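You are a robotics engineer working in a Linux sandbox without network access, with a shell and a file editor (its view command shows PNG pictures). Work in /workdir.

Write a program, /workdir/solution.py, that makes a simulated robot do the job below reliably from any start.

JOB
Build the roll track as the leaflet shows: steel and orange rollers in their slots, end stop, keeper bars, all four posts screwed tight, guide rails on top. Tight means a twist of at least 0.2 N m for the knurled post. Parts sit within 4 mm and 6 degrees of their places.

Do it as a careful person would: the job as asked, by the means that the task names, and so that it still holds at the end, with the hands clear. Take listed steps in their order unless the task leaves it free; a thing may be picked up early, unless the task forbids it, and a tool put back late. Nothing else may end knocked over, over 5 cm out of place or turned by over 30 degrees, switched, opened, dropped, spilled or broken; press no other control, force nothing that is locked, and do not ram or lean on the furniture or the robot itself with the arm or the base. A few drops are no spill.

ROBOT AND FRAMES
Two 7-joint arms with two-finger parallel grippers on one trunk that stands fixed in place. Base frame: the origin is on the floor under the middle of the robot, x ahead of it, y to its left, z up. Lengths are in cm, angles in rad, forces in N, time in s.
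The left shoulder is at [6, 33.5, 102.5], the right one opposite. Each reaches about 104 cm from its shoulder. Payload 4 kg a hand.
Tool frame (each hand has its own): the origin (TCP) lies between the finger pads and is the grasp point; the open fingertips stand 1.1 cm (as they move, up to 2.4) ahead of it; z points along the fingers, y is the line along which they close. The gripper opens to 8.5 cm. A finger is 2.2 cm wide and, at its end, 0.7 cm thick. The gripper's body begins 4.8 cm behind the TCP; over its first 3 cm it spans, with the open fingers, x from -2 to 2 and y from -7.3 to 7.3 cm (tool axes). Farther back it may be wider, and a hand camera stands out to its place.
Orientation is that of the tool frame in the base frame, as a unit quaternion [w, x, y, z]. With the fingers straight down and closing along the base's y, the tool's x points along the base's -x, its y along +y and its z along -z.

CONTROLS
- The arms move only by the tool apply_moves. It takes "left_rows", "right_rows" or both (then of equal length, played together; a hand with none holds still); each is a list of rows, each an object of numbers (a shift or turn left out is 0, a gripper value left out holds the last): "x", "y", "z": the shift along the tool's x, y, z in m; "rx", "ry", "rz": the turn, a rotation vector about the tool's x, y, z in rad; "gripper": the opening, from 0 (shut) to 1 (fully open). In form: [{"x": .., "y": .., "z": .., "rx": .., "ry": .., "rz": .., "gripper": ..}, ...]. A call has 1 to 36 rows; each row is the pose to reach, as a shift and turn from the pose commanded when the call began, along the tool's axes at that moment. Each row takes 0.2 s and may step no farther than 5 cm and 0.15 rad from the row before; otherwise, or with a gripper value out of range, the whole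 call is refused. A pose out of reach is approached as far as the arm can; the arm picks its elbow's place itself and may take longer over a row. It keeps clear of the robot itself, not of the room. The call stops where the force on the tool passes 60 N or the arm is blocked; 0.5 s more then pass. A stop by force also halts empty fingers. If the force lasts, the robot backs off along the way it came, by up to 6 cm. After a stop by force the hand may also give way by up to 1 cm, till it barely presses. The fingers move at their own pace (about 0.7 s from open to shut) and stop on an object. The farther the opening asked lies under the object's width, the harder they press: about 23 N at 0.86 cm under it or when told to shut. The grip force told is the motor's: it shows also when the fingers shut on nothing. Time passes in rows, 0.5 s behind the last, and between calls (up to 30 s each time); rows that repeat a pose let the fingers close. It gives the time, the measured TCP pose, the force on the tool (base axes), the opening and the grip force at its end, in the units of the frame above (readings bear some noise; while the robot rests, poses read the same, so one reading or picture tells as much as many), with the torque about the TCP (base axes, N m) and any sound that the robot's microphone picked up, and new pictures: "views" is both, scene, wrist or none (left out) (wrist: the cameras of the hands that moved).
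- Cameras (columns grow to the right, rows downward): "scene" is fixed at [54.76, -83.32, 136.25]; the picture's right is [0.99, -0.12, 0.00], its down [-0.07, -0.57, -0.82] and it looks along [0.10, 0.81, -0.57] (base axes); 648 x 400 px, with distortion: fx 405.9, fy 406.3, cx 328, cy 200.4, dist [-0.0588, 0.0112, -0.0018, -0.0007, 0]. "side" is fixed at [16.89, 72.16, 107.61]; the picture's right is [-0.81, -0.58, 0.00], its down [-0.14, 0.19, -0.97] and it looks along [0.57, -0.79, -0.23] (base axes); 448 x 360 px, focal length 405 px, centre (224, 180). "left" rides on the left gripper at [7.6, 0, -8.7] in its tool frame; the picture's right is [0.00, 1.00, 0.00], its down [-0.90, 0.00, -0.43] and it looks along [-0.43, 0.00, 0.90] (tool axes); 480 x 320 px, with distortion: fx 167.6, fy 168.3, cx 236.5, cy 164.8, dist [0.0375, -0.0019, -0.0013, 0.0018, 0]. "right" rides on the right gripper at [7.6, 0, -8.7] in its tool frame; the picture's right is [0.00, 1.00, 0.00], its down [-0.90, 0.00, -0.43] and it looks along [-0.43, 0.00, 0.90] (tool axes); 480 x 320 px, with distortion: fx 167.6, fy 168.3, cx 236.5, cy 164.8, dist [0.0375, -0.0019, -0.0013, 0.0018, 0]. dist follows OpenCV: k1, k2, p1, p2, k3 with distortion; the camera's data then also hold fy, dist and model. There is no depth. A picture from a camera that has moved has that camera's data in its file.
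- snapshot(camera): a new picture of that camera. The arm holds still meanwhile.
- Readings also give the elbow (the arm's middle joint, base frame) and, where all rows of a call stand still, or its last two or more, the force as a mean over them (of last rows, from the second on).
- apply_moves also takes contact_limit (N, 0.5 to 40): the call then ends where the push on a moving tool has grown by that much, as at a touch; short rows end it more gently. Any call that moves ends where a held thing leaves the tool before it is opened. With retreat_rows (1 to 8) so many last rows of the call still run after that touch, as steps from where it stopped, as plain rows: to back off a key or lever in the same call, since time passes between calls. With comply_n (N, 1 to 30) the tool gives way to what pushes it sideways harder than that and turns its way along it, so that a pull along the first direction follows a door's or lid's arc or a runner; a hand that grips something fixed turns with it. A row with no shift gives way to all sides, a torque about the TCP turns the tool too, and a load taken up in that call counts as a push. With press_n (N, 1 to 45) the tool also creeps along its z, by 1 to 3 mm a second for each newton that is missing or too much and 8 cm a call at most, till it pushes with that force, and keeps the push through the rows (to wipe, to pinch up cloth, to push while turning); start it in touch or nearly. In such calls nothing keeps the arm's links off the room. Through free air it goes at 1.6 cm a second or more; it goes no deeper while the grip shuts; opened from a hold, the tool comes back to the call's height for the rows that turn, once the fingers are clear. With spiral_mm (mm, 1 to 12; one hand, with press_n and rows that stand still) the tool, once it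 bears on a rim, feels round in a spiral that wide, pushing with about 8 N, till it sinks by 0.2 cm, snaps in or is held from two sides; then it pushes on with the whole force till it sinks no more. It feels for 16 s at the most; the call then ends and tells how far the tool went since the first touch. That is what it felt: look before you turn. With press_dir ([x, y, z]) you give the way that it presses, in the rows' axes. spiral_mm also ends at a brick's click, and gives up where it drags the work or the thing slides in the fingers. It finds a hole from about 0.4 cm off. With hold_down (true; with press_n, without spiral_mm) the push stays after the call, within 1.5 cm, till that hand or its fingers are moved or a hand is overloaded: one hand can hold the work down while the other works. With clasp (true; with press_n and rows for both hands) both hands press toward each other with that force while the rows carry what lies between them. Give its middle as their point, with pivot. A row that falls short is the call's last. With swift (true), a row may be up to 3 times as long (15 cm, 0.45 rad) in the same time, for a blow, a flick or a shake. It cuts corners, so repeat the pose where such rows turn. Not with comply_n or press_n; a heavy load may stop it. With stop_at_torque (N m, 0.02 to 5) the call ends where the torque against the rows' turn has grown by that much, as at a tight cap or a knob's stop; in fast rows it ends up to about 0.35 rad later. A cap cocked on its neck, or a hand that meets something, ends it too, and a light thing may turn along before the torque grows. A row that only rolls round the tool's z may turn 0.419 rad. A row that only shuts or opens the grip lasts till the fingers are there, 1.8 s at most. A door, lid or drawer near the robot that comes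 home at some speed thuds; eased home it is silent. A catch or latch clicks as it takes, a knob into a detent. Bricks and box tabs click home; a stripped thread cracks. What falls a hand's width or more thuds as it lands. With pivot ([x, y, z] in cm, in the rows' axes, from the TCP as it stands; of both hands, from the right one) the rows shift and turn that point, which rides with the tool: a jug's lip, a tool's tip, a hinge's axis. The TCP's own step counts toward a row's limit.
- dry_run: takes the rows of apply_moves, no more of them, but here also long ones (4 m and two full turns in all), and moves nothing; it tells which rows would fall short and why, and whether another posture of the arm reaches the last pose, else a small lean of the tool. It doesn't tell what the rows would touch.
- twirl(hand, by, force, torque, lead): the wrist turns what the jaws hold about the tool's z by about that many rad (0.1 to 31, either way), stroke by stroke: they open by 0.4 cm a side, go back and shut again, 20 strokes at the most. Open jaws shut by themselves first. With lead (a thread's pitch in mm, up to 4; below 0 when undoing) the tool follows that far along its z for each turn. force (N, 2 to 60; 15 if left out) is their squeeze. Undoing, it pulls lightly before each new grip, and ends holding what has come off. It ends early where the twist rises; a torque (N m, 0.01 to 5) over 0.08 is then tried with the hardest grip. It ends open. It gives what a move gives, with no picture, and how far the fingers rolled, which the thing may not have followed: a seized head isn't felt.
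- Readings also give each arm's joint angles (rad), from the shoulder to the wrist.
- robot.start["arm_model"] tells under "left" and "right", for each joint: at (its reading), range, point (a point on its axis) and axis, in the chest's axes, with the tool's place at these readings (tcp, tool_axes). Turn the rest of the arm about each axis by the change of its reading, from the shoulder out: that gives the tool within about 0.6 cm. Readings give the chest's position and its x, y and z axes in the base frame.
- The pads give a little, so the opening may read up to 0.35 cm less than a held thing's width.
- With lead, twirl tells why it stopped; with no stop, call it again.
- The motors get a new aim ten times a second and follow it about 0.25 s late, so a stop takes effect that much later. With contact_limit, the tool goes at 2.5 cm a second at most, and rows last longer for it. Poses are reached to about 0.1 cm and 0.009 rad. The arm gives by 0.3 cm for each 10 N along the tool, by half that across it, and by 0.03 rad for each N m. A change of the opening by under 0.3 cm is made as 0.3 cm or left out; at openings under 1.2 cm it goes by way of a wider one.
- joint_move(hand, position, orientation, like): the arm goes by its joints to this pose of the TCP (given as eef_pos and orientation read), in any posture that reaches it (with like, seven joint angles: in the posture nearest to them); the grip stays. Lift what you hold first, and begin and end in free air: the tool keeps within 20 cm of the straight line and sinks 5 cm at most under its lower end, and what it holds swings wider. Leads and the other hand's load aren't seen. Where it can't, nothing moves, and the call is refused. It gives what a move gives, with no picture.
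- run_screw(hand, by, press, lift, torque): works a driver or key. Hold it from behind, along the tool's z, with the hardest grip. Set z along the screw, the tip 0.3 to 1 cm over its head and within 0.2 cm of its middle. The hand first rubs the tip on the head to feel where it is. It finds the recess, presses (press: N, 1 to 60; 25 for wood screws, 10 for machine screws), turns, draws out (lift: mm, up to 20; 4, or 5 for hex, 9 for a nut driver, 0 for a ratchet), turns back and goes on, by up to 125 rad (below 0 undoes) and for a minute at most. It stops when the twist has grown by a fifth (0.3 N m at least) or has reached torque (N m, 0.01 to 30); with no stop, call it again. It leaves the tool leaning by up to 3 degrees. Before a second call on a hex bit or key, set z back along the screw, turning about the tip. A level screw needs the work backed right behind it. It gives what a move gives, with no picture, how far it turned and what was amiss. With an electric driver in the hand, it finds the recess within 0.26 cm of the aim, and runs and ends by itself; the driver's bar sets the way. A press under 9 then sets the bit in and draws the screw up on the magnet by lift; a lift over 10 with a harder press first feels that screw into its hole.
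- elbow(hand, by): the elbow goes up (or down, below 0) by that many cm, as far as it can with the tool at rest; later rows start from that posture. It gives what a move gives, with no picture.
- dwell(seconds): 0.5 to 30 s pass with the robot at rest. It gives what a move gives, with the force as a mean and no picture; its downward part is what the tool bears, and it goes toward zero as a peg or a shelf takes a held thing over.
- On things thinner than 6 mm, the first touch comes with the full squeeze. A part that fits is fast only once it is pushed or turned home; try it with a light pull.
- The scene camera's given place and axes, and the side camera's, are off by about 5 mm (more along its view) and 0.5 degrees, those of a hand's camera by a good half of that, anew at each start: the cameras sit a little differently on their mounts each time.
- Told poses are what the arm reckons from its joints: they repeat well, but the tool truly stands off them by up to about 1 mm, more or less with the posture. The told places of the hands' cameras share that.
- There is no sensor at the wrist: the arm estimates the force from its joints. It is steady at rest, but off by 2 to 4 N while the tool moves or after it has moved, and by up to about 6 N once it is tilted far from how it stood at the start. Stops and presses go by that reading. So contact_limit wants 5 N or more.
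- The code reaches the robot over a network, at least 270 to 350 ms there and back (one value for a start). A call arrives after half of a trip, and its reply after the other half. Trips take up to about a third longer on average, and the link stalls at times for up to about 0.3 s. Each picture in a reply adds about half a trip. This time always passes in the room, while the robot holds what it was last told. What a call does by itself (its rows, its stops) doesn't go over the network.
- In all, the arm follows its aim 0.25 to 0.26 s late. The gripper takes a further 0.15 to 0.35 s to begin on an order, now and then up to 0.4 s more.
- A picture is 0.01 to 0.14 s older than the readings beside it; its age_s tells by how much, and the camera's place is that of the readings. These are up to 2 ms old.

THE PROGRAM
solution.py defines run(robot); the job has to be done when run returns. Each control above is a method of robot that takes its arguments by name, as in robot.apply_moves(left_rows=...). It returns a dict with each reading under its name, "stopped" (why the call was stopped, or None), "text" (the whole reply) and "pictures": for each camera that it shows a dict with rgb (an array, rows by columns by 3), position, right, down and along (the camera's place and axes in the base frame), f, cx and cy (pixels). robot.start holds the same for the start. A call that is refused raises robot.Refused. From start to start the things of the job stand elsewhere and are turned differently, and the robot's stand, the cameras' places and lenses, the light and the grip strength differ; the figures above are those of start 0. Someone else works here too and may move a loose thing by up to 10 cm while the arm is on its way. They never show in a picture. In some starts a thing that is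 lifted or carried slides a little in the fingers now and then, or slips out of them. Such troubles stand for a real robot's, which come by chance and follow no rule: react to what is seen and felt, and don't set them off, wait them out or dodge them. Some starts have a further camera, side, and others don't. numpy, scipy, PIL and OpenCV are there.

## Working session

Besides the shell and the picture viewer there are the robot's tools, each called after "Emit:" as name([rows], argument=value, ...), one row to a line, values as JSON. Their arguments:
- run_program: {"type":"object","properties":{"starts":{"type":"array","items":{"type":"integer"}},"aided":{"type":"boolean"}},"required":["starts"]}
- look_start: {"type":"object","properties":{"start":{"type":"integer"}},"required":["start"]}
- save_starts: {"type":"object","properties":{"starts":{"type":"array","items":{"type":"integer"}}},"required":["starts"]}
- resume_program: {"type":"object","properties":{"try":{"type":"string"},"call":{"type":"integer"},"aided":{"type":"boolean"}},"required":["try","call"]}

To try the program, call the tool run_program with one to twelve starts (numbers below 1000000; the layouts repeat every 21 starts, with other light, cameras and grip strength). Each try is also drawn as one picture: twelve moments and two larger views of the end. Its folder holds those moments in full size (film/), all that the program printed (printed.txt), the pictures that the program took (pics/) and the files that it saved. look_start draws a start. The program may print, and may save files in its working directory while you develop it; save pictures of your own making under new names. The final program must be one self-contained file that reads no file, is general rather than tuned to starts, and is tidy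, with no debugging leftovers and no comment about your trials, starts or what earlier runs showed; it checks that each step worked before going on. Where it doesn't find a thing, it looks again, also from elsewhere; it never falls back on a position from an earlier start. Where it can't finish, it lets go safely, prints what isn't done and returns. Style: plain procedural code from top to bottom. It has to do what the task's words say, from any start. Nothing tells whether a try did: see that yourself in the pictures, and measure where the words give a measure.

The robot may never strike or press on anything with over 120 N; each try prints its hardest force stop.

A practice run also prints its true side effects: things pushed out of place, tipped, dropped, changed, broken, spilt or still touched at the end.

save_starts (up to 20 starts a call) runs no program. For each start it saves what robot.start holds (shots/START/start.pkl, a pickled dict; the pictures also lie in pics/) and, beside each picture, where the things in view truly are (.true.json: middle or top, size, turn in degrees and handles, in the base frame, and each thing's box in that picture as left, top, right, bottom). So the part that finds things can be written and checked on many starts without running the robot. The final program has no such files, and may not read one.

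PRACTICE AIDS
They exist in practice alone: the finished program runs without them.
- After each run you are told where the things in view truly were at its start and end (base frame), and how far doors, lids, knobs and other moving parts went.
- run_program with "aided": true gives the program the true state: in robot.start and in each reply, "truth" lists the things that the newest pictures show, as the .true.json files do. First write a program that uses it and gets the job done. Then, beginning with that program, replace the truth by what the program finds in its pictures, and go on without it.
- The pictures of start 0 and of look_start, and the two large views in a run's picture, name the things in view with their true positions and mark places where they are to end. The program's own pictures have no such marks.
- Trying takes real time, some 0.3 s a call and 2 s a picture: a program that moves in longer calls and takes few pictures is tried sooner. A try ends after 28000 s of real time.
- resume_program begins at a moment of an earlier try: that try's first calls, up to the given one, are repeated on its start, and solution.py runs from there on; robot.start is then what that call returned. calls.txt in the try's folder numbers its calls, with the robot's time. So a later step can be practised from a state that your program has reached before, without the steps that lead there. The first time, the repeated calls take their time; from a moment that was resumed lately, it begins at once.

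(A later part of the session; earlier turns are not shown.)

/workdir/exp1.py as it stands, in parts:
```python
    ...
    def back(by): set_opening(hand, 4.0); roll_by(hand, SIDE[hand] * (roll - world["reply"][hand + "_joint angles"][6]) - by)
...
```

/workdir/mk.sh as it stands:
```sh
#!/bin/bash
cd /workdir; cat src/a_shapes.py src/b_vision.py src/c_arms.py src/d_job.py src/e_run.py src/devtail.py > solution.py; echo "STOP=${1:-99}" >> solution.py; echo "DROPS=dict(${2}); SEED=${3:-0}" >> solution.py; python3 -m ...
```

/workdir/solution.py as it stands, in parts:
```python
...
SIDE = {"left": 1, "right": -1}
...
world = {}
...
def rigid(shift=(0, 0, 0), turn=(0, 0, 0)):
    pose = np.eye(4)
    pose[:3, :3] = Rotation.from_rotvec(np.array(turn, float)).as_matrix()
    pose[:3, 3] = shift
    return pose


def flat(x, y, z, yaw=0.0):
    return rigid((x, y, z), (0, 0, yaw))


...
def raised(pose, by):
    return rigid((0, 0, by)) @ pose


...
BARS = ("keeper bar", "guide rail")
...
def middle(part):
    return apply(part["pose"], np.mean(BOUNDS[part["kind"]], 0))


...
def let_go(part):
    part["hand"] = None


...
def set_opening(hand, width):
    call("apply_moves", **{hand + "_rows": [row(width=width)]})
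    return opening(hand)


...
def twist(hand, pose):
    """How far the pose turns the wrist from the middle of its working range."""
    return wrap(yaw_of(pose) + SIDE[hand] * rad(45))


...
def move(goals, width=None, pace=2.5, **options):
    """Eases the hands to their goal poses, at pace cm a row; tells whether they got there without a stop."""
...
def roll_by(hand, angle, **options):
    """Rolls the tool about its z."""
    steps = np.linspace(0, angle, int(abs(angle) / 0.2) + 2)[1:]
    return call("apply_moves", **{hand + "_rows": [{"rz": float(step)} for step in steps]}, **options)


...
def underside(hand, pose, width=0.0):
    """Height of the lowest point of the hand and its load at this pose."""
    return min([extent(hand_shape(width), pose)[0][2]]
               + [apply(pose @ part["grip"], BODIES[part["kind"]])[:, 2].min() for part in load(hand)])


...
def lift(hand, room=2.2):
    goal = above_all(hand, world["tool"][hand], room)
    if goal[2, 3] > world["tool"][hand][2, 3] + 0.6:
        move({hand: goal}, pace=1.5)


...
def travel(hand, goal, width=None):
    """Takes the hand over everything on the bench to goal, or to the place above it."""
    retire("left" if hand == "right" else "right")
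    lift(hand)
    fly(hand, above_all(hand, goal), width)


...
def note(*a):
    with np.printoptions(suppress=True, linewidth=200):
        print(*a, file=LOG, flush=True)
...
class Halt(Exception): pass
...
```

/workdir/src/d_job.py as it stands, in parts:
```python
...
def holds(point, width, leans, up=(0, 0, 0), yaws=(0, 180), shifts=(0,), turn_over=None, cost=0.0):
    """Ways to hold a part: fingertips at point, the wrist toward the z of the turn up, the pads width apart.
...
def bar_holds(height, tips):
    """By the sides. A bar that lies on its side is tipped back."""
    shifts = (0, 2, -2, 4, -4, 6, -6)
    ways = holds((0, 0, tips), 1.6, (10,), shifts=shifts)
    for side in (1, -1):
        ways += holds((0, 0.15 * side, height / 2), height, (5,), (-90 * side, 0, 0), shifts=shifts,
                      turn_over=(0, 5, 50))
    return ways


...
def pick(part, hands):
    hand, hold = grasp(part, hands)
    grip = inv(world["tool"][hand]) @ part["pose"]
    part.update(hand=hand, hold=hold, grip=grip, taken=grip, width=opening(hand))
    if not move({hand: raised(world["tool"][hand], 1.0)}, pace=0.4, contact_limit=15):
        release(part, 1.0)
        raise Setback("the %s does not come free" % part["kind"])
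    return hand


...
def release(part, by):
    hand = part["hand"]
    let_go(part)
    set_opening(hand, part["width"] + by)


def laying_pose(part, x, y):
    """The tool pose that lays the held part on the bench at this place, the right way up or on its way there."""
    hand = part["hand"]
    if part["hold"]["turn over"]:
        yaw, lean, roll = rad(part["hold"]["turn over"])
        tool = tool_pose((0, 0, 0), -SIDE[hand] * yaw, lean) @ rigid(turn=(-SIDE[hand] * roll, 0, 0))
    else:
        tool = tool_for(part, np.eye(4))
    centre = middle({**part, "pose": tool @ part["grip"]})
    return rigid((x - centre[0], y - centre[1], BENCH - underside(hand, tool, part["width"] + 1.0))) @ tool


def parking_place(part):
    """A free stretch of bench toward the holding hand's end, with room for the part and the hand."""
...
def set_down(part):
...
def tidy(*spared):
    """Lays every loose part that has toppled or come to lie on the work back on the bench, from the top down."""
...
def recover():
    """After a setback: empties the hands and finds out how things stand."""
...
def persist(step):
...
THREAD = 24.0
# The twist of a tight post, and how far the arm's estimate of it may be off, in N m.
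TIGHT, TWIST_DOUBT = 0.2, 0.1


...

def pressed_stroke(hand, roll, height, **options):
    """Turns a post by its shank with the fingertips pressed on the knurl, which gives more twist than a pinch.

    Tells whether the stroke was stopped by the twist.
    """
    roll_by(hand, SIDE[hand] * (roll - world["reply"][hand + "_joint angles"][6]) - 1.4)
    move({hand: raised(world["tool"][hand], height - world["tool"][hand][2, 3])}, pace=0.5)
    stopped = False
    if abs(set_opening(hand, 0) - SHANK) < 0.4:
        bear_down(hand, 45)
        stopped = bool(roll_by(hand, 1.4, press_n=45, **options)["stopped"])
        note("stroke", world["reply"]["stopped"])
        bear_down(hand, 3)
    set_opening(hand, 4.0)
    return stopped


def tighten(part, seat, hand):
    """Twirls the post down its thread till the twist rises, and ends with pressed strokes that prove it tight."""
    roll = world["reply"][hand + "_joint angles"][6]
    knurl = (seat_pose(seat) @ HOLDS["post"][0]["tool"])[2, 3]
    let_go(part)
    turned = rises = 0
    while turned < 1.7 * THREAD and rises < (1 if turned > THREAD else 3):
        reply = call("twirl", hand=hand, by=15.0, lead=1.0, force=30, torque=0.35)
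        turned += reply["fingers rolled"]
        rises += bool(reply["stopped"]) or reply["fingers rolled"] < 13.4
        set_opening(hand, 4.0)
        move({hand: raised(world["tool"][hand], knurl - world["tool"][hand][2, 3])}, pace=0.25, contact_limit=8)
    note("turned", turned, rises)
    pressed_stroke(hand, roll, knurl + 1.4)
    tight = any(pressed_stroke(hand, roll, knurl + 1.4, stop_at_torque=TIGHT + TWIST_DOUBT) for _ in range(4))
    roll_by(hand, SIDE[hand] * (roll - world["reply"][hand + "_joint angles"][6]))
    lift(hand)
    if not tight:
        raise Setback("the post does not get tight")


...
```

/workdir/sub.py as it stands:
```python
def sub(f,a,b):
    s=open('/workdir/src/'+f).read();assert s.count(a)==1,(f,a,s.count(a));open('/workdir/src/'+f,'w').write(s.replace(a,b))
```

Emit:
run_program(starts=[100,109,110,104,103,112,113,114])

```text
start 100: the program ran to its end; ended at 2550 s after 747 calls; force stops 0; side effects: none; picture: runs/028_start100/film.png
truly, at the start (base frame, cm): track frame middle [78.0, 2.3, 77.3], turned -94.0 degrees; steel roller middle [73.7, 25.8, 76.4], turned -100.0 degrees; steel roller middle [76.1, -28.8, 76.4], turned -66.0 degrees; rubber brake roller middle [76.2, 39.6, 76.4], turned -100.0 degrees; steel roller middle [73.3, -22.4, 76.4], turned -66.0 degrees; rubber brake roller middle [75.0, 32.7, 76.4], turned -100.0 degrees; end stop middle [63.7, -39.4, 76.5], turned -64.0 degrees; keeper bar middle [62.6, 13.5, 74.4], turned -91.0 degrees; guide rail middle [56.4, 14.0, 74.6], turned -82.0 degrees; keeper bar middle [61.2, -13.9, 74.4], turned -90.0 degrees; guide rail middle [56.2, -14.5, 74.6], turned -89.0 degrees; knurled post middle [57.2, 35.0, 77.0], turned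 -100.0 degrees; knurled post middle [57.7, -31.9, 77.0], turned -93.0 degrees; knurled post middle [58.0, 30.3, 77.0], turned -89.0 degrees; knurled post middle [64.7, -31.0, 77.0], turned -61.0 degrees; long roller rack middle [75.0, 32.8, 74.5], turned -100.0 degrees
truly, at the end (base frame, cm): track frame middle [61.7, 1.5, 77.3], turned -89.0 degrees; steel roller middle [61.6, 13.7, 78.0], turned -89.0 degrees; steel roller middle [61.8, -2.4, 78.0], turned -89.0 degrees; rubber brake roller middle [61.7, 2.9, 78.0], turned -89.0 degrees; steel roller middle [61.6, 8.3, 78.0], turned -89.0 degrees; rubber brake roller middle [61.8, -7.8, 78.0], turned -89.0 degrees; end stop middle [61.9, -12.3, 79.5], turned -89.0 degrees; keeper bar middle [68.8, 3.1, 78.9], turned -89.0 degrees; guide rail middle [66.4, 49.1, 74.8], turned -4.0 degrees; keeper bar middle [54.6, 2.9, 78.9], turned -89.0 degrees; guide rail middle [66.0, -60.9, 74.6], turned 180.0 degrees; knurled post middle [68.7, 11.1, 82.4], turned -156.0 degrees; knurled post middle [68.9, -5.1, 82.4], turned -63.0 degrees; knurled post middle [54.5, 10.9, 82.4], turned -146.0 degrees; knurled post middle [54.7, -5.3, 82.4], turned -31.0 degrees; long roller rack middle [75.0, 32.8, 74.5], turned -100.0 degrees
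Setback: the guide rail slipped out of the fingers.
Setback: the guide rail slipped out of the fingers.
Setback: the keeper bar slipped out of the fingers.
Setback: the fingers missed the keeper bar.
Setback: the guide rail slipped out of the fingers.
Setback: the guide rail does not yet lie as it should.
Setback: the guide rail does not yet lie as it should.
Setback: the guide rail does not yet lie as it should.
Setback: the guide rail does not yet lie as it should.
Setback: the guide rail does not yet lie as it should.
Setback: the guide rail slipped out of the fingers.
Setback: the guide rail does not yet lie as it should.
Setback: the guide rail does not yet lie as it should.
Setback: the guide rail does not yet lie as it should.
Setback: the guide rail does not yet lie as it should.
Setback: the guide rail does not yet lie as it should.
Setback: the guide rail does not yet lie as it should.
Setback: the guide rail does not yet lie as it should.
Setback: the guide rail does not yet lie as it should.
Stopped: the guide rail does not yet lie as it should. Not done: guide rail, guide rail.

start 109: the program ran to its end; ended at 1643 s after 480 calls; force stops 0; side effects: none; picture: runs/028_start109/film.png
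truly, at the start (base frame, cm): track frame middle [71.9, -0.2, 77.3], turned -91.0 degrees; steel roller middle [74.5, 22.0, 76.4], turned -99.0 degrees; steel roller middle [77.4, -28.9, 76.4], turned -78.0 degrees; rubber brake roller middle [76.7, 35.8, 76.4], turned -99.0 degrees; steel roller middle [75.9, -22.1, 76.4], turned -78.0 degrees; rubber brake roller middle [75.6, 28.9, 76.4], turned -99.0 degrees; end stop middle [86.8, -39.6, 76.5], turned -121.0 degrees; keeper bar middle [61.0, 14.5, 74.4], turned -90.0 degrees; guide rail middle [56.7, 13.2, 74.6], turned -85.0 degrees; keeper bar middle [60.6, -16.2, 74.4], turned -91.0 degrees; guide rail middle [55.7, -14.8, 74.6], turned -90.0 degrees; knurled post middle [57.6, 33.2, 77.0], turned -70.0 degrees; knurled post middle [63.2, -37.7, 77.0], turned -94.0 degrees; knurled post middle [62.8, 36.7, 77.0], turned -91.0 degrees; knurled post middle [58.2, -32.4, 77.0], turned -123.0 degrees
truly, at the end (base frame, cm): track frame middle [70.1, -0.6, 77.3], turned -91.0 degrees; steel roller middle [70.1, 11.5, 78.0], turned -91.0 degrees; steel roller middle [69.8, -4.6, 78.0], turned -91.0 degrees; rubber brake roller middle [70.0, 0.7, 78.0], turned -91.0 degrees; steel roller middle [70.0, 6.1, 78.0], turned -91.0 degrees; rubber brake roller middle [69.7, -10.0, 78.0], turned -91.0 degrees; end stop middle [69.7, -14.4, 79.5], turned -91.0 degrees; keeper bar middle [77.2, 0.6, 78.9], turned -91.0 degrees; guide rail middle [77.1, 0.7, 84.4], turned -91.0 degrees; keeper bar middle [62.9, 0.9, 78.9], turned -91.0 degrees; guide rail middle [62.9, 0.8, 84.4], turned -91.0 degrees; knurled post middle [63.2, 9.0, 82.4], turned -132.0 degrees; knurled post middle [77.0, -7.5, 82.4], turned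 -65.0 degrees; knurled post middle [77.4, 8.7, 82.4], turned 177.0 degrees; knurled post middle [62.8, -7.2, 82.4], turned -94.0 degrees; long roller rack middle [75.6, 29.0, 74.5], turned -99.0 degrees
The roll track is built.

start 110: the program ran to its end; ended at 1723 s after 504 calls; force stops 0; side effects: none; picture: runs/028_start110/film.png
truly, at the start (base frame, cm): track frame middle [72.3, -0.2, 77.3], turned -93.0 degrees; steel roller middle [74.3, 22.3, 76.4], turned -93.0 degrees; steel roller middle [79.6, -29.8, 76.4], turned -98.0 degrees; rubber brake roller middle [74.9, 36.3, 76.4], turned -93.0 degrees; steel roller middle [80.5, -22.9, 76.4], turned -98.0 degrees; rubber brake roller middle [74.6, 29.3, 76.4], turned -93.0 degrees; end stop middle [66.1, -39.8, 76.5], turned -83.0 degrees; keeper bar middle [61.0, 14.5, 74.4], turned -90.0 degrees; guide rail middle [57.4, 17.3, 74.6], turned -90.0 degrees; keeper bar middle [60.5, -14.6, 74.4], turned -93.0 degrees; guide rail middle [55.7, -16.0, 74.6], turned -86.0 degrees; knurled post middle [55.8, 34.4, 77.0], turned -97.0 degrees; knurled post middle [66.2, -26.2, 77.0], turned -108.0 degrees; knurled post middle [63.6, 31.1, 77.0], turned -112.0 degrees; knurled post middle [62.0, -32.7, 77.0], turned -58.0 degrees; short roller rack middle [80.1, -26.2, 74.5], turned -98.0 degrees
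truly, at the end (base frame, cm): track frame middle [70.3, -0.6, 77.3], turned -93.0 degrees; steel roller middle [70.7, 11.6, 78.0], turned -93.0 degrees; steel roller middle [69.9, -4.5, 78.0], turned -93.0 degrees; rubber brake roller middle [70.3, 0.8, 78.0], turned -93.0 degrees; steel roller middle [70.4, 6.2, 78.0], turned -93.0 degrees; rubber brake roller middle [69.6, -9.9, 78.0], turned -93.0 degrees; end stop middle [69.5, -14.4, 79.5], turned -93.0 degrees; keeper bar middle [77.5, 0.4, 78.9], turned -93.0 degrees; guide rail middle [77.4, 0.4, 84.4], turned -93.0 degrees; keeper bar middle [63.2, 1.3, 78.9], turned -93.0 degrees; guide rail middle [63.2, 1.1, 84.4], turned -93.0 degrees; knurled post middle [77.9, 8.5, 82.4], turned -158.0 degrees; knurled post middle [62.9, -6.9, 82.4], turned -79.0 degrees; knurled post middle [63.7, 9.3, 82.4], turned -173.0 degrees; knurled post middle [77.0, -7.6, 82.4], turned -30.0 degrees; long roller rack middle [74.6, 29.4, 74.5], turned -93.0 degrees
Setback: the keeper bar slipped out of the fingers.
Setback: the guide rail slipped out of the fingers.
The roll track is built.

start 104: the program ran to its end; ended at 1747 s after 481 calls; force stops 0; side effects: none; picture: runs/028_start104/film.png
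truly, at the start (base frame, cm): track frame middle [75.1, 0.9, 77.3], turned -79.0 degrees; steel roller middle [74.6, 24.9, 76.4], turned -105.0 degrees; steel roller middle [77.1, -31.6, 76.4], turned -84.0 degrees; rubber brake roller middle [78.3, 38.4, 76.4], turned -105.0 degrees; steel roller middle [76.4, -24.6, 76.4], turned -84.0 degrees; rubber brake roller middle [76.4, 31.6, 76.4], turned -105.0 degrees; end stop middle [71.2, -38.4, 76.5], turned -98.0 degrees; keeper bar middle [60.1, 16.1, 74.4], turned -93.0 degrees; guide rail middle [55.1, 12.2, 74.6], turned -90.0 degrees; keeper bar middle [60.7, -13.9, 74.4], turned -85.0 degrees; guide rail middle [55.7, -14.9, 74.6], turned -90.0 degrees; knurled post middle [55.6, 34.8, 77.0], turned -71.0 degrees; knurled post middle [55.9, -31.9, 77.0], turned -81.0 degrees; knurled post middle [63.0, 37.0, 77.0], turned -106.0 degrees; knurled post middle [62.2, -33.2, 77.0], turned -113.0 degrees; short roller rack middle [76.7, -27.9, 74.5], turned -84.0 degrees
truly, at the end (base frame, cm): track frame middle [73.0, 1.0, 77.3], turned -80.0 degrees; steel roller middle [70.6, 12.9, 78.0], turned -80.0 degrees; steel roller middle [73.5, -3.0, 78.0], turned -80.0 degrees; rubber brake roller middle [72.6, 2.3, 78.0], turned -80.0 degrees; steel roller middle [71.6, 7.6, 78.0], turned -80.0 degrees; rubber brake roller middle [74.5, -8.3, 78.0], turned -80.0 degrees; end stop middle [75.4, -12.6, 79.5], turned -80.0 degrees; keeper bar middle [79.8, 3.6, 78.9], turned -80.0 degrees; guide rail middle [79.7, 3.5, 84.4], turned -80.0 degrees; keeper bar middle [65.7, 1.0, 78.9], turned -80.0 degrees; guide rail middle [65.7, 1.0, 84.4], turned -80.0 degrees; knurled post middle [64.3, 9.0, 82.4], turned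 -117.0 degrees; knurled post middle [67.2, -6.9, 82.4], turned -38.0 degrees; knurled post middle [78.3, 11.6, 82.4], turned -150.0 degrees; knurled post middle [81.2, -4.3, 82.4], turned -72.0 degrees; long roller rack middle [76.5, 31.7, 74.5], turned -105.0 degrees
The roll track is built.

start 103: the program ran to its end; ended at 1660 s after 475 calls; force stops 0; side effects: none; picture: runs/028_start103/film.png
truly, at the start (base frame, cm): track frame middle [72.6, -0.7, 77.3], turned -88.0 degrees; steel roller middle [75.9, 21.2, 76.4], turned -101.0 degrees; steel roller middle [79.1, -30.7, 76.4], turned -83.0 degrees; rubber brake roller middle [78.6, 34.9, 76.4], turned -101.0 degrees; steel roller middle [78.3, -23.7, 76.4], turned -83.0 degrees; rubber brake roller middle [77.2, 28.0, 76.4], turned -101.0 degrees; end stop middle [70.5, -40.9, 76.5], turned -124.0 degrees; keeper bar middle [60.3, 15.8, 74.4], turned -93.0 degrees; guide rail middle [55.8, 12.4, 74.6], turned -88.0 degrees; keeper bar middle [60.6, -11.8, 74.4], turned -94.0 degrees; guide rail middle [55.7, -15.2, 74.6], turned -92.0 degrees; knurled post middle [57.0, 33.8, 77.0], turned -119.0 degrees; knurled post middle [58.3, -34.0, 77.0], turned -81.0 degrees; knurled post middle [65.2, 32.6, 77.0], turned -72.0 degrees; knurled post middle [66.6, -21.3, 77.0], turned -100.0 degrees; long roller rack middle [77.3, 28.2, 74.5], turned -101.0 degrees
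truly, at the end (base frame, cm): track frame middle [70.6, -1.0, 77.3], turned -89.0 degrees; steel roller middle [70.1, 11.2, 78.0], turned -89.0 degrees; steel roller middle [70.4, -4.9, 78.0], turned -89.0 degrees; rubber brake roller middle [70.5, 0.4, 78.0], turned -89.0 degrees; steel roller middle [70.2, 5.8, 78.0], turned -89.0 degrees; rubber brake roller middle [70.6, -10.3, 78.0], turned -89.0 degrees; end stop middle [70.8, -14.8, 79.5], turned -89.0 degrees; keeper bar middle [77.6, 0.6, 78.9], turned -89.0 degrees; guide rail middle [77.6, 0.5, 84.4], turned -89.0 degrees; keeper bar middle [63.4, 0.2, 78.9], turned -89.0 degrees; guide rail middle [63.4, 0.2, 84.4], turned -89.0 degrees; knurled post middle [77.5, 8.7, 82.4], turned -173.0 degrees; knurled post middle [77.8, -7.5, 82.4], turned -53.0 degrees; knurled post middle [63.3, 8.4, 82.4], turned -129.0 degrees; knurled post middle [63.6, -7.8, 82.4], turned -94.0 degrees; long roller rack middle [77.3, 28.1, 74.5], turned -101.0 degrees
The roll track is built.

start 112: the program ran to its end; ended at 1927 s after 588 calls; force stops 0; side effects: none; picture: runs/028_start112/film.png
truly, at the start (base frame, cm): track frame middle [75.8, -1.0, 77.3], turned -82.0 degrees; steel roller middle [78.8, 24.6, 76.4], turned -85.0 degrees; steel roller middle [74.1, -29.1, 76.4], turned -93.0 degrees; rubber brake roller middle [77.5, 38.6, 76.4], turned -85.0 degrees; steel roller middle [74.5, -22.2, 76.4], turned -93.0 degrees; rubber brake roller middle [78.2, 31.6, 76.4], turned -85.0 degrees; end stop middle [76.6, -39.3, 76.5], turned -72.0 degrees; keeper bar middle [60.7, 14.3, 74.4], turned -88.0 degrees; guide rail middle [54.4, 14.0, 74.6], turned -86.0 degrees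; keeper bar middle [60.3, -15.4, 74.4], turned -92.0 degrees; guide rail middle [54.6, -16.8, 74.6], turned -91.0 degrees; knurled post middle [57.9, 38.0, 77.0], turned -121.0 degrees; knurled post middle [57.3, -34.1, 77.0], turned -112.0 degrees; knurled post middle [66.1, 30.2, 77.0], turned -60.0 degrees; knurled post middle [62.1, -31.9, 77.0], turned -74.0 degrees; short roller rack middle [74.4, -25.5, 74.5], turned -93.0 degrees
truly, at the end (base frame, cm): track frame middle [73.7, -1.0, 77.3], turned -83.0 degrees; steel roller middle [72.2, 11.1, 78.0], turned -83.0 degrees; steel roller middle [74.0, -4.9, 78.0], turned -83.0 degrees; rubber brake roller middle [74.7, -10.3, 78.0], turned -83.0 degrees; steel roller middle [72.8, 5.7, 78.0], turned -83.0 degrees; rubber brake roller middle [73.5, 0.4, 78.0], turned -83.0 degrees; end stop middle [75.3, -14.7, 79.5], turned -83.0 degrees; keeper bar middle [66.6, -0.4, 78.9], turned -83.0 degrees; guide rail middle [66.5, -0.5, 84.4], turned -83.0 degrees; keeper bar middle [80.7, 1.3, 78.9], turned -83.0 degrees; guide rail middle [80.6, 1.2, 84.4], turned -83.0 degrees; knurled post middle [79.7, 9.3, 82.4], turned 179.0 degrees; knurled post middle [81.6, -6.8, 82.4], turned -74.0 degrees; knurled post middle [65.6, 7.6, 82.4], turned -111.0 degrees; knurled post middle [67.5, -8.5, 82.4], turned -37.0 degrees; short roller rack middle [74.4, -25.5, 74.5], turned -93.0 degrees
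Setback: the keeper bar slipped out of the fingers.
Setback: the keeper bar does not yet lie as it should.
Setback: the keeper bar does not yet lie as it should.
Setback: the keeper bar does not yet lie as it should.
Setback: the keeper bar does not yet lie as it should.
Setback: the keeper bar does not yet lie as it should.
The roll track is built.

start 113: the program ran to its end; ended at 1713 s after 476 calls; force stops 0; side effects: none; picture: runs/028_start113/film.png
truly, at the start (base frame, cm): track frame middle [73.3, 1.1, 77.3], turned -95.0 degrees; steel roller middle [73.6, 24.5, 76.4], turned -110.0 degrees; steel roller middle [71.9, -26.9, 76.4], turned -95.0 degrees; rubber brake roller middle [78.3, 37.7, 76.4], turned -110.0 degrees; steel roller middle [72.5, -20.0, 76.4], turned -95.0 degrees; rubber brake roller middle [75.9, 31.1, 76.4], turned -110.0 degrees; end stop middle [75.9, -36.3, 76.5], turned -111.0 degrees; keeper bar middle [60.6, 15.7, 74.4], turned -88.0 degrees; guide rail middle [54.0, 14.9, 74.6], turned -91.0 degrees; keeper bar middle [59.7, -12.1, 74.4], turned -91.0 degrees; guide rail middle [54.2, -14.3, 74.6], turned -88.0 degrees; knurled post middle [54.9, 35.0, 77.0], turned -76.0 degrees; knurled post middle [58.2, -35.1, 77.0], turned -71.0 degrees; knurled post middle [63.4, 32.1, 77.0], turned -104.0 degrees; knurled post middle [66.2, -35.5, 77.0], turned -94.0 degrees; short roller rack middle [72.2, -23.3, 74.5], turned -95.0 degrees
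truly, at the end (base frame, cm): track frame middle [71.3, 1.2, 77.3], turned -95.0 degrees; steel roller middle [72.2, 13.3, 78.0], turned -95.0 degrees; steel roller middle [70.8, -2.7, 78.0], turned -95.0 degrees; rubber brake roller middle [71.5, 2.6, 78.0], turned -95.0 degrees; steel roller middle [71.8, 8.0, 78.0], turned -95.0 degrees; rubber brake roller middle [70.4, -8.2, 78.0], turned -95.0 degrees; end stop middle [70.0, -12.6, 79.5], turned -95.0 degrees; keeper bar middle [78.6, 2.0, 78.9], turned -95.0 degrees; guide rail middle [78.5, 2.0, 84.4], turned -95.0 degrees; keeper bar middle [64.4, 3.3, 78.9], turned -95.0 degrees; guide rail middle [64.3, 3.2, 84.4], turned -95.0 degrees; knurled post middle [79.3, 10.0, 82.4], turned -136.0 degrees; knurled post middle [63.7, -4.8, 82.4], turned -41.0 degrees; knurled post middle [65.1, 11.3, 82.4], turned -166.0 degrees; knurled post middle [77.8, -6.1, 82.4], turned -65.0 degrees; long roller rack middle [75.9, 31.2, 74.5], turned -110.0 degrees
The roll track is built.

start 114: the program ran to its end; ended at 2024 s after 607 calls; force stops 0; side effects: none; picture: runs/028_start114/film.png
truly, at the start (base frame, cm): track frame middle [77.8, 0.0, 77.3], turned -80.0 degrees; steel roller middle [75.8, 23.8, 76.4], turned -94.0 degrees; steel roller middle [76.1, -31.2, 76.4], turned -84.0 degrees; rubber brake roller middle [76.8, 37.8, 76.4], turned -94.0 degrees; steel roller middle [75.4, -24.2, 76.4], turned -84.0 degrees; rubber brake roller middle [76.3, 30.8, 76.4], turned -94.0 degrees; end stop middle [72.0, -40.3, 76.5], turned -87.0 degrees; keeper bar middle [61.5, 12.3, 74.4], turned -92.0 degrees; guide rail middle [56.2, 17.5, 74.6], turned -87.0 degrees;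 keeper bar middle [63.3, -15.3, 74.4], turned -89.0 degrees; guide rail middle [55.0, -15.9, 74.6], turned -93.0 degrees; knurled post middle [57.4, 36.1, 77.0], turned -79.0 degrees; knurled post middle [56.7, -33.5, 77.0], turned -90.0 degrees; knurled post middle [62.4, 30.6, 77.0], turned -94.0 degrees; knurled post middle [61.4, -36.6, 77.0], turned -100.0 degrees; long roller rack middle [76.3, 30.9, 74.5], turned -94.0 degrees
truly, at the end (base frame, cm): track frame middle [75.5, 0.1, 77.3], turned -81.0 degrees; steel roller middle [73.3, 12.1, 78.0], turned -81.0 degrees; steel roller middle [75.9, -3.8, 78.0], turned -81.0 degrees; rubber brake roller middle [75.1, 1.4, 78.0], turned -81.0 degrees; steel roller middle [74.2, 6.8, 78.0], turned -81.0 degrees; rubber brake roller middle [76.8, -9.2, 78.0], turned -81.0 degrees; end stop middle [77.6, -13.5, 79.5], turned -81.0 degrees; keeper bar middle [82.3, 2.6, 78.9], turned -81.0 degrees; guide rail middle [82.2, 2.6, 84.4], turned -81.0 degrees; keeper bar middle [68.1, 0.4, 78.9], turned -81.0 degrees; guide rail middle [68.2, 0.3, 84.4], turned -81.0 degrees; knurled post middle [81.0, 10.6, 82.4], turned 102.0 degrees; knurled post middle [69.5, -7.6, 82.4], turned -52.0 degrees; knurled post middle [66.9, 8.4, 82.4], turned -139.0 degrees; knurled post middle [83.5, -5.4, 82.4], turned -35.0 degrees; long roller rack middle [76.3, 30.9, 74.5], turned -94.0 degrees
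Setback: the keeper bar slipped out of the fingers.
Setback: the guide rail slipped out of the fingers.
Setback: the guide rail does not yet lie as it should.
Setback: the guide rail slipped out of the fingers.
Setback: the guide rail does not yet lie as it should.
Setback: the guide rail does not yet lie as it should.
Setback: the guide rail does not yet lie as it should.
Setback: the post slipped out of the fingers.
Setback: the post does not yet lie as it should.
The roll track is built.
```

```bash
cd /workdir; for s in 100 109 110 104 103 112 113 114; do echo "== $s"; grep -E "CAPTURE|^turned" runs/028_start$s/log.txt | cut -c1-110 | paste - - ; grep -c "^stroke" runs/028_start$s/log.txt;  grep -iE "crack|thud|click" runs/028_start$s/log.txt | sed 's/.*TEXT//' | sort | uniq -c | cut -c1-150; done; grep -h "^stroke" runs/028*/log.txt | sed -E 's/row [0-9]+//; s/(left|right)//' | cut -c1-120 | sort | uniq -c
```

```text
== 100
CAPTURE left from ([57.1, 35.0], -44.9) tool yaw -89.2 at [68.6 11.2] grip 30.6	turned 26.18 1
CAPTURE right from ([57.8, -31.8], 50.8) tool yaw 91.3 at [69.  -4.9] grip 30.4	turned 26.581000000000003 1
CAPTURE left from ([58.0, 30.5], -45.3) tool yaw -89.4 at [54.4 11. ] grip 30.9	turned 27.401000000000003 1
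CAPTURE right from ([64.8, -30.9], 48.5) tool yaw 90.8 at [54.7 -5.1] grip 30.5	turned 26.756 1
8
      1  heard: thud | stopped in row 9 (left hand): the held thing left the tool; the commanded pose is now the measured one
== 109
CAPTURE left from ([62.8, 36.8], -14.5) tool yaw -91.5 at [69.   8.7] grip 40.6	turned 25.307000000000002 1
CAPTURE right from ([63.2, -37.8], 44.3) tool yaw 88.7 at [68.8 -7.6] grip 40.9	turned 25.848 1
CAPTURE left from ([57.5, 33.2], -44.6) tool yaw -91.4 at [54.8  9.1] grip 41.0	turned 24.94 1
CAPTURE right from ([58.2, -32.6], 44.2) tool yaw 88.5 at [54.6 -7.2] grip 41.3	turned 25.394 1
8
== 110
CAPTURE left from ([55.8, 34.3], -43.9) tool yaw -90.1 at [69.2  8.8] grip 31.7	turned 26.878 1
CAPTURE right from ([62.1, -32.7], 45.0) tool yaw 89.0 at [69.1 -7.3] grip 31.8	turned 26.721 1
CAPTURE left from ([63.6, 31.1], -44.8) tool yaw -91.1 at [55.   9.1] grip 32.1	turned 26.249000000000002 1
CAPTURE right from ([66.2, -26.2], 44.6) tool yaw 87.6 at [54.8 -7. ] grip 31.8	turned 26.249000000000002 1
8
== 104
CAPTURE left from ([62.9, 37.0], -44.6) tool yaw -90.3 at [69.4  9.6] grip 22.0	turned 26.878 1
CAPTURE right from ([62.1, -33.3], 46.4) tool yaw 89.1 at [69.3 -6.6] grip 21.6	turned 41.695 1
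CAPTURE left from ([55.7, 34.7], -44.7) tool yaw -90.6 at [55.2  9.7] grip 21.8	turned 27.401000000000003 1
CAPTURE right from ([56.0, -32.0], 44.6) tool yaw 89.0 at [55.1 -6.4] grip 21.5	turned 42.044000000000004 1
8
== 103
CAPTURE left from ([57.0, 33.8], -48.0) tool yaw -91.1 at [68.8  8.2] grip 43.1	turned 26.372 1
CAPTURE right from ([58.3, -34.0], 48.3) tool yaw 88.5 at [68.6 -8. ] grip 42.5	turned 26.494 1
CAPTURE left from ([65.3, 32.6], -47.1) tool yaw -91.3 at [54.7  8.4] grip 43.1	turned 26.249000000000002 1
CAPTURE right from ([66.6, -21.4], 70.3) tool yaw 89.0 at [54.4 -7.7] grip 42.3	turned 26.354 1
8
== 112
CAPTURE left from ([57.9, 38.1], -39.0) tool yaw -90.0 at [68.8  7.9] grip 32.9	turned 26.268 1
CAPTURE right from ([57.3, -34.0], 43.7) tool yaw 89.5 at [68.6 -8.2] grip 32.6	turned 25.673000000000002 1
CAPTURE left from ([66.1, 30.3], -47.2) tool yaw -91.0 at [54.6  8.1] grip 32.7	turned 25.569000000000003 1
CAPTURE right from ([62.0, -31.8], 42.3) tool yaw 89.7 at [54.4 -8. ] grip 33.5	turned 25.412 1
8
== 113
CAPTURE left from ([54.9, 35.0], -44.7) tool yaw -88.9 at [69.2 11.1] grip 20.8	turned 26.878 1
CAPTURE right from ([66.3, -35.6], 43.4) tool yaw 90.5 at [69.4 -5.1] grip 21.2	turned 41.695 1
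CAPTURE left from ([63.5, 32.1], -43.7) tool yaw -89.1 at [54.9 10.9] grip 20.7	turned 27.401000000000003 1
CAPTURE right from ([58.2, -35.2], 42.5) tool yaw 90.4 at [55.1 -5.2] grip 20.7	turned 36.023 1
8
== 114
CAPTURE left from ([58.0, 55.7], -45.6) tool yaw -90.6 at [69.3  8.9] grip 27.1	turned 26.18 1
CAPTURE right from ([61.4, -36.6], 20.5) tool yaw 89.8 at [69.2 -7.3] grip 26.6	turned 25.447000000000003 1
CAPTURE left from ([62.4, 30.6], -50.2) tool yaw -90.6 at [55.1  9. ] grip 26.8	turned 27.401000000000003 1
CAPTURE right from ([56.7, -33.5], 49.0) tool yaw 89.7 at [54.9 -7.2] grip 27.3	turned 25.935000000000002 1
8
     32 stroke None
     32 stroke stopped in  ( hand): the torque grew by the amount asked; the commanded pose is now the measured one
```

```bash
cd /workdir; grep -E "SETBACK|^plan (guide|keeper)|^find|^grip (guide|keeper)|SLID|== step" runs/028_start100/log.txt | cut -c1-150 | tail -75
```

```text
== step 11 install_next ['post'] after call 398
== step 12 install_next ['post'] after call 436
== step 13 install_next ['guide rail'] after call 474
plan guide rail left -1.74 3.2 [65.59 60.96 76.82] 0 None
plan guide rail left -1.74 3.2 [65.55 61.07 76.82] 0 None
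SETBACK the guide rail slipped out of the fingers
find guide rail 98 2.27 [65.79 60.18 74.88] [-0.    1.   -0.01] -1
plan guide rail left -1.74 2.8 [65.59 60.15 77.43] -1 (0, 5, 50)
plan guide rail left -1.74 2.8 [65.67 60.09 77.43] -1 (0, 5, 50)
grip guide rail 0.86 0.93 [-0.15 -0.03  0.01] loose 0.88 [-1.08 -0.04  0.15] 0.9
SETBACK the guide rail does not yet lie as it should
find guide rail 98 2.36 [66.05 49.31 74.95] [0.   1.   0.03] 176
plan guide rail left -1.63 2.8 [65.85 49.24 77.5 ] -4 (0, 5, 50)
plan guide rail left -1.63 2.8 [65.84 49.24 77.49] -4 (0, 5, 50)
grip guide rail 0.79 0.92 [-0.17  0.05  0.01] loose 0.85 [-0.1   0.05  0.21] 0.5
SETBACK the guide rail does not yet lie as it should
find guide rail 98 2.37 [66.09 49.05 74.92] [0.   1.   0.03] 177
plan guide rail left -1.63 2.8 [65.88 48.98 77.46] -3 (0, 5, 50)
plan guide rail left -1.62 2.8 [65.93 48.95 77.46] -3 (0, 5, 50)
grip guide rail 0.81 0.92 [-0.15 -0.05  0.01] loose 0.85 [-1.07 -0.05  0.03] -0.1
SETBACK the guide rail does not yet lie as it should
find guide rail 98 2.31 [66.23 49.25 74.91] [0.   1.   0.03] 177
plan guide rail left -1.63 2.8 [66.02 49.18 77.46] -3 (0, 5, 50)
plan guide rail left -1.63 2.8 [66.01 49.18 77.46] -3 (0, 5, 50)
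grip guide rail 0.82 0.92 [-0.14 -0.03  0.01] loose 0.85 [-1.09 -0.03  0.09] 0.4
SETBACK the guide rail does not yet lie as it should
find guide rail 98 2.46 [66.13 49.24 74.89] [0.   1.   0.04] 176
plan guide rail left -1.63 2.8 [65.92 49.14 77.44] -4 (0, 5, 50)
plan guide rail left -1.63 2.8 [65.93 49.11 77.44] -4 (0, 5, 50)
grip guide rail 0.85 0.92 [-0.12 -0.05  0.01] loose 0.87 [-1.09 -0.05  0.01] 0.1
SETBACK the guide rail does not yet lie as it should
find guide rail 98 2.44 [66.2  49.28 74.86] [0.   1.   0.04] 177
plan guide rail left -1.63 2.8 [65.99 49.18 77.41] -4 (0, 5, 50)
plan guide rail left -1.63 2.8 [66.02 49.14 77.41] -4 (0, 5, 50)
SETBACK the guide rail slipped out of the fingers
find guide rail 98 2.37 [66.24 49.31 74.88] [0.   1.   0.03] 176
plan guide rail left -1.63 2.8 [66.04 49.25 77.43] -4 (0, 5, 50)
plan guide rail left -1.63 2.8 [66.05 49.23 77.43] -4 (0, 5, 50)
grip guide rail 0.83 0.93 [-0.14  0.01  0.01] loose 0.85 [0.85 0.   0.21] 0.3
SETBACK the guide rail does not yet lie as it should
find guide rail 98 2.35 [66.05 49.39 74.98] [0.   1.   0.03] 177
plan guide rail left -1.63 2.8 [65.84 49.32 77.53] -3 (0, 5, 50)
plan guide rail left -1.63 2.8 [65.81 49.32 77.53] -4 (0, 5, 50)
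grip guide rail 0.81 0.93 [-0.25  0.02  0.01] loose 0.87 [-0.03  0.02  0.21] 0.1
SETBACK the guide rail does not yet lie as it should
find guide rail 98 2.38 [66.18 49.27 74.91] [-0.   -1.    0.03] -3
plan guide rail left -1.63 2.8 [65.97 49.19 77.45] -4 (0, 5, 50)
plan guide rail left -1.63 2.8 [66.02 49.15 77.45] -4 (0, 5, 50)
grip guide rail 0.85 0.93 [-0.19  0.07  0.01] loose 0.88 [0.9  0.06 0.35] 1.3
SETBACK the guide rail does not yet lie as it should
find guide rail 98 2.42 [66.19 49.26 74.88] [0.   1.   0.05] 177
plan guide rail left -1.63 2.8 [65.99 49.15 77.43] -3 (0, 5, 50)
plan guide rail left -1.63 2.8 [66.02 49.11 77.43] -4 (0, 5, 50)
grip guide rail 0.8 0.92 [-0.09  0.03  0.  ] loose 0.81 [-0.08  0.03  0.08] 0.1
SETBACK the guide rail does not yet lie as it should
find guide rail 98 2.32 [66.07 49.36 74.93] [0.   1.   0.03] 177
plan guide rail left -1.63 2.8 [65.87 49.28 77.48] -3 (0, 5, 50)
plan guide rail left -1.63 2.8 [65.91 49.27 77.48] -4 (0, 5, 50)
grip guide rail 0.83 0.92 [-0.17 -0.03  0.01] loose 0.88 [-1.09 -0.03  0.1 ] 0.3
SETBACK the guide rail does not yet lie as it should
find guide rail 98 2.44 [66.13 49.08 74.94] [0.   1.   0.02] 177
plan guide rail left -1.63 2.8 [65.93 49.03 77.49] -3 (0, 5, 50)
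plan guide rail left -1.63 2.8 [65.98 48.98 77.49] -3 (0, 5, 50)
grip guide rail 0.85 0.93 [-0.26 -0.02  0.01] loose 0.91 [-0.13 -0.02  0.27] 0.7
SETBACK the guide rail does not yet lie as it should
find guide rail 98 2.44 [66.2  49.17 74.94] [0.01 1.   0.03] 176
plan guide rail left -1.63 2.8 [65.99 49.1  77.49] -4 (0, 5, 50)
plan guide rail left -1.62 2.8 [66.06 49.03 77.49] -4 (0, 5, 50)
grip guide rail 0.81 0.93 [-0.16 -0.02  0.01] loose 0.85 [-1.09 -0.02  0.11] 0.4
SETBACK the guide rail does not yet lie as it should
find guide rail 98 2.39 [66.04 49.23 74.94] [-0.   -1.    0.03] -3
plan guide rail left -1.63 2.8 [65.83 49.16 77.49] -3 (0, 5, 50)
plan guide rail left -1.63 2.8 [65.84 49.15 77.49] -3 (0, 5, 50)
grip guide rail 0.84 0.92 [-0.24 -0.14  0.01] loose 0.9 [ 0.93 -0.14  0.32] 0.5
SETBACK the guide rail does not yet lie as it should
```

```bash
cd /workdir; for s in 100 110 112 114; do echo == $s; grep -B5 "SETBACK.*slipped" runs/028_start$s/log.txt | grep -E "^ #|TEXT|SETB" | sed -E "s/apply_moves//; s/ T-?[0-9.]+ J.*,-?[0-9.]+//; s/F\[[^]]*\]//" | cut -c1-90 | awk '{a[NR]=$0} /SETBACK/{print a[NR-3] " || " a[NR-2] " || " a[NR-1] " || " $3,$4}' | cut -c1-260; done; grep -A22 "plan guide rail left -1.63 2.8 \[66.02 49.18" runs/028_start100/log.txt | head -24 | cut -c1-160
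```

```text
== 100
 #22 75s  {'contact_limit': 15} r n3 [56.22, -14.75, 77.85]  w1.60  ||  #23 78s   r n6 [56.25, -14.82, 85.7]  w0.00 stopped in row 6 (right hand): the held  ||    TEXT stopped in row 6 (right hand): the held thing left the tool; the commanded pose is || guide 
 #36 114s  {'contact_limit': 15} r n3 [55.96, -15.12, 77.81]  w1.60  ||  #37 116s   r n6 [55.98, -15.06, 84.9]  w0.00 stopped in row 5 (right hand): the held  ||    TEXT stopped in row 5 (right hand): the held thing left the tool; the commanded pose is || guid
 #64 187s  {'contact_limit': 15} r n3 [61.3, -14.23, 77.8]  w1.60  ||  #65 189s   r n6 [61.28, -14.21, 82.74]  w0.00 stopped in row 4 (right hand): the held  ||    TEXT stopped in row 4 (right hand): the held thing left the tool; the commanded pose is || keepe
 #482 1653s  {'contact_limit': 15} l n3 [65.45, 61.08, 77.8]  w1.60  ||  #483 1655s   l n9 [65.44, 61.08, 85.72]  w0.00 stopped in row 6 (left hand): the held t ||    TEXT stopped in row 6 (left hand): the held thing left the tool; the commanded pose is  || gu
 #592 2024s  {'contact_limit': 15} l n3 [66.05, 49.02, 78.48]  w1.20  ||  #593 2027s   l n9 [66.01, 48.98, 91.14]  w0.00 stopped in row 9 (left hand): the held t ||    TEXT heard: thud | stopped in row 9 (left hand): the held thing left the tool; the comm || g
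== 110
 #35 114s  {'views': 'wrist'} r n1 [60.25, -18.91, 76.69]  w1.59  ||  #36 116s  {'contact_limit': 15} r n3 [60.23, -18.88, 77.71]  w0.00 stopped in row 3 (righ ||    TEXT stopped in row 3 (right hand): the held thing left the tool; the commanded pose is || kee
 #435 1538s  {'contact_limit': 15} l n3 [65.67, 60.99, 77.77]  w1.59  ||  #436 1539s   l n9 [65.67, 60.99, 82.64]  w0.00 stopped in row 4 (left hand): the held t ||    TEXT stopped in row 4 (left hand): the held thing left the tool; the commanded pose is  || g
== 112
 #230 543s  {'contact_limit': 15} r n3 [65.68, -54.91, 77.87]  w1.59  ||  #231 545s   r n7 [65.73, -54.95, 85.76]  w0.00 stopped in row 6 (right hand): the held  ||    TEXT stopped in row 6 (right hand): the held thing left the tool; the commanded pose is || k
== 114
 #36 114s  {'contact_limit': 15} r n3 [63.24, -15.79, 77.73]  w1.60  ||  #37 117s   r n6 [63.26, -15.71, 85.0]  w0.00 stopped in row 6 (right hand): the held  ||    TEXT stopped in row 6 (right hand): the held thing left the tool; the commanded pose is || keep
 #65 190s  {'contact_limit': 15} l n3 [56.28, 17.89, 77.89]  w1.60  ||  #66 193s   l n6 [56.28, 17.93, 85.58]  w0.00 stopped in row 6 (left hand): the held t ||    TEXT stopped in row 6 (left hand): the held thing left the tool; the commanded pose is  || guide
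 #97 289s  {'contact_limit': 15} l n3 [66.67, 49.28, 78.48]  w1.20  ||  #98 291s   l n6 [66.65, 49.3, 86.28]  w0.00 stopped in row 6 (left hand): the held t ||    TEXT stopped in row 6 (left hand): the held thing left the tool; the commanded pose is  || guide 
 #370 946s  {'contact_limit': 15} l n3 [57.44, 36.13, 78.03]  w2.60  ||  #371 948s   l n7 [57.35, 36.14, 85.94]  w0.00 stopped in row 6 (left hand): the held t ||    TEXT stopped in row 6 (left hand): the held thing left the tool; the commanded pose is  || pos
plan guide rail left -1.63 2.8 [66.02 49.18 77.46] -3 (0, 5, 50)
 #549 1886s apply_moves  l n17 [65.99, 49.14, 90.2] F[0.3, -0.9, 1.9] w2.80 T-0.02 J0.5,0.6 
 #550 1887s apply_moves {'views': 'wrist'} l n1 [66.0, 49.15, 90.22] F[0.3, -0.9, 1.9] w2.80 T-0.02 J0.5,0.6 
track guide rail 0.96 [-0.01 -0.   -0.  ] -0.04
plan guide rail left -1.63 2.8 [66.01 49.18 77.46] -3 (0, 5, 50)
 #551 1888s apply_moves  l n2 [65.98, 49.2, 90.07] F[1.4, -1.4, 2.4] w2.80 T0.03 J0.5,0.6 
 #552 1894s apply_moves {'contact_limit': 8} l n26 [66.05, 49.2, 77.49] F[1.1, -2.5, 3.0] w2.80 T-0.09 J0.5,0.6 
 #553 1896s apply_moves  l n1 [66.06, 49.19, 77.56] F[0.9, -2.6, 4.8] w1.20 T-0.05 J0.5,0.6 
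 #554 1898s apply_moves {'contact_limit': 15} l n3 [66.04, 49.18, 78.52] F[0.6, -1.6, 0.9] w1.20 T-0.02 J0.5,0.6 
 #555 1900s apply_moves  l n9 [66.02, 49.21, 91.22] F[0.9, -0.9, 0.4] w1.20 T-0.08 J0.5,0.6 
 #556 1903s apply_moves  l n10 [65.88, 52.1, 90.77] F[2.0, -2.3, 1.1] w1.20 T-0.33 J0.1,0.6 
 #557 1904s apply_moves {'views': 'wrist'} l n1 [65.89, 52.06, 90.77] F[1.7, -1.7, 1.2] w1.20 T-0.25 J0.1,0.6 
grip guide rail 0.82 0.92 [-0.14 -0.03  0.01] loose 0.85 [-1.09 -0.03  0.09] 0.4
 #558 1911s apply_moves {'contact_limit': 6} l n28 [66.07, 51.96, 77.11] F[0.6, -1.3, 4.6] w1.20 T-0.02 J0.1,0.7 
 #559 1913s apply_moves  l n1 [66.12, 51.98, 77.09] F[1.9, -0.7, 3.7] w2.20 T-0.27 J0.1,0.7 
 #560 1914s apply_moves  l n5 [65.85, 54.24, 79.01] F[1.7, -2.9, 0.4] w2.20 T-0.17 J0.1,0.6 
 #561 1918s apply_moves  l n8 [65.76, 54.17, 89.66] F[1.4, -0.9, 1.2] w2.20 T-0.36 J0.2,0.5  left hand out of reach, approached as far as the arm can
SETBACK the guide rail does not yet lie as it should
 #562 1921s apply_moves  l n10 [57.62, 31.98, 94.87] F[0.3, -1.9, 0.9] w8.52 T-0.01 J0.5,0.3 
 #563 1922s apply_moves {'views': 'wrist'} l n1 [57.65, 31.96, 94.87] F[0.8, -1.8, 1.1] w8.52 T-0.01 J0.5,0.3 
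 #564 1925s apply_moves  l n8 [49.56, 50.04, 95.0] F[1.8, -2.2, 1.7] w8.52 T0.14 J0.5,0.9 
 #565 1926s apply_moves {'views': 'wrist'} l n1 [49.59, 50.01, 95.02] F[1.7, -2.3, 1.8] w8.52 T0.14 J0.5,0.9 
 #566 1930s apply_moves  l n17 [61.98, 58.28, 94.94] F[-0.4, -1.1, 1.7] w8.52 T-0.18 J0.1,2.2 
```

```bash
cd /workdir; python3 - <<'E'
from sub import sub
sub('d_job.py','''    """By the sides. A bar that lies on its side is tipped back."""''','''    """By the sides. A bar that lies on its side is taken by its top, stood slantwise on an edge and let fall flat."""''')
sub('d_job.py','''        ways += holds((0, 0.15 * side, height / 2), height, (5,), (-90 * side, 0, 0), shifts=shifts,
                      turn_over=(0, 5, 50))''','''        ways += holds((0, 0.35 * side, height / 2), height, (0,), (-90 * side, 0, 0), shifts=shifts,
                      turn_over=(0, 0, 50))''')
sub('d_job.py','''BENCH - underside(hand, tool, part["width"] + 1.0))) @ tool''','''BENCH - underside(hand, tool, part["width"]))) @ tool''')
sub('d_job.py','''    release(part, 1.0)
    move({hand: world["tool"][hand] @ rigid((0, 0, -3))}, pace=0.7)''','''    release(part, 0.6 if part["kind"] in BARS else 1.0)
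    move({hand: world["tool"][hand] @ rigid((0, 0, -3))}, pace=0.7)''')
sub('d_job.py','''def pressed_stroke(hand, roll, height, **options):''','''def pressed_stroke(hand, roll, height, limit):''')
sub('d_job.py','''    Tells whether the stroke was stopped by the twist.''','''    Tells whether the twist reached the limit before the fingers slipped.''')
sub('d_job.py','''roll_by(hand, 1.4, press_n=45, **options)["stopped"])
        note("stroke", world["reply"]["stopped"])''','''roll_by(hand, 1.4, press_n=45, stop_at_torque=limit)["stopped"])
        note("stroke", limit, world["reply"]["stopped"])''')
sub('d_job.py','''    pressed_stroke(hand, roll, knurl + 1.4)
    tight = any(pressed_stroke(hand, roll, knurl + 1.4, stop_at_torque=TIGHT + TWIST_DOUBT) for _ in range(4))
''','''    tight = any(pressed_stroke(hand, roll, knurl + 1.4, limit) for limit in TWISTS)
''')
sub('d_job.py','''# The twist of a tight post, and how far the arm's estimate of it may be off, in N m.
TIGHT, TWIST_DOUBT = 0.2, 0.1
''','''# Twists in N m that the last strokes try for in turn. The least leaves room over 0.2 for the arm's rough estimate.
TWISTS = (0.7, 0.6, 0.5, 0.4, 0.3, 0.3, 0.3)
''')
E
cat > exp2.py <<'E'

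def build():
    rng = np.random.default_rng(int(abs(world['home'][0, 3]) * 100))
    bars = [p for p in world['parts'] if p['kind'] in BARS]
    s = 1 if rng.random() < .5 else -1
    bars = sorted([p for p in bars if middle(p)[1] * s > 0], key=lambda p: middle(p)[0])
    def park():
        for p in bars:
            if abs(middle(p)[1]) < 25: pick(p, SIDE); set_down(p)
    persist(park)
    for cycle in range(20):
        if world['robot'].n > 290: break
        p = bars[cycle % 2]
        def drop():
            tidy()
            hand = pick(p, SIDE)
            p['hold'] = {**p['hold'], 'turn over': (0, 10, rng.uniform(62, 78))}
            x, y = parking_place(p)
            travel(hand, laying_pose(p, x, y)); move({hand: raised(laying_pose(p, x, y), 1.2)}, pace=1.2)
            let_go(p); set_opening(hand, 3); move({hand: world["tool"][hand] @ rigid((0, 0, -4))}); lift(hand)
        def fix():
            recover(); note('DROPPED', p['kind'], 'SIDE' if p['pose'][2, 2] < .9 else 'flat')
        persist(drop); persist(fix); persist(tidy)
    raise Halt()
E
./mk.sh 99; cat exp2.py >> solution.py
```

```text
(no output)
```

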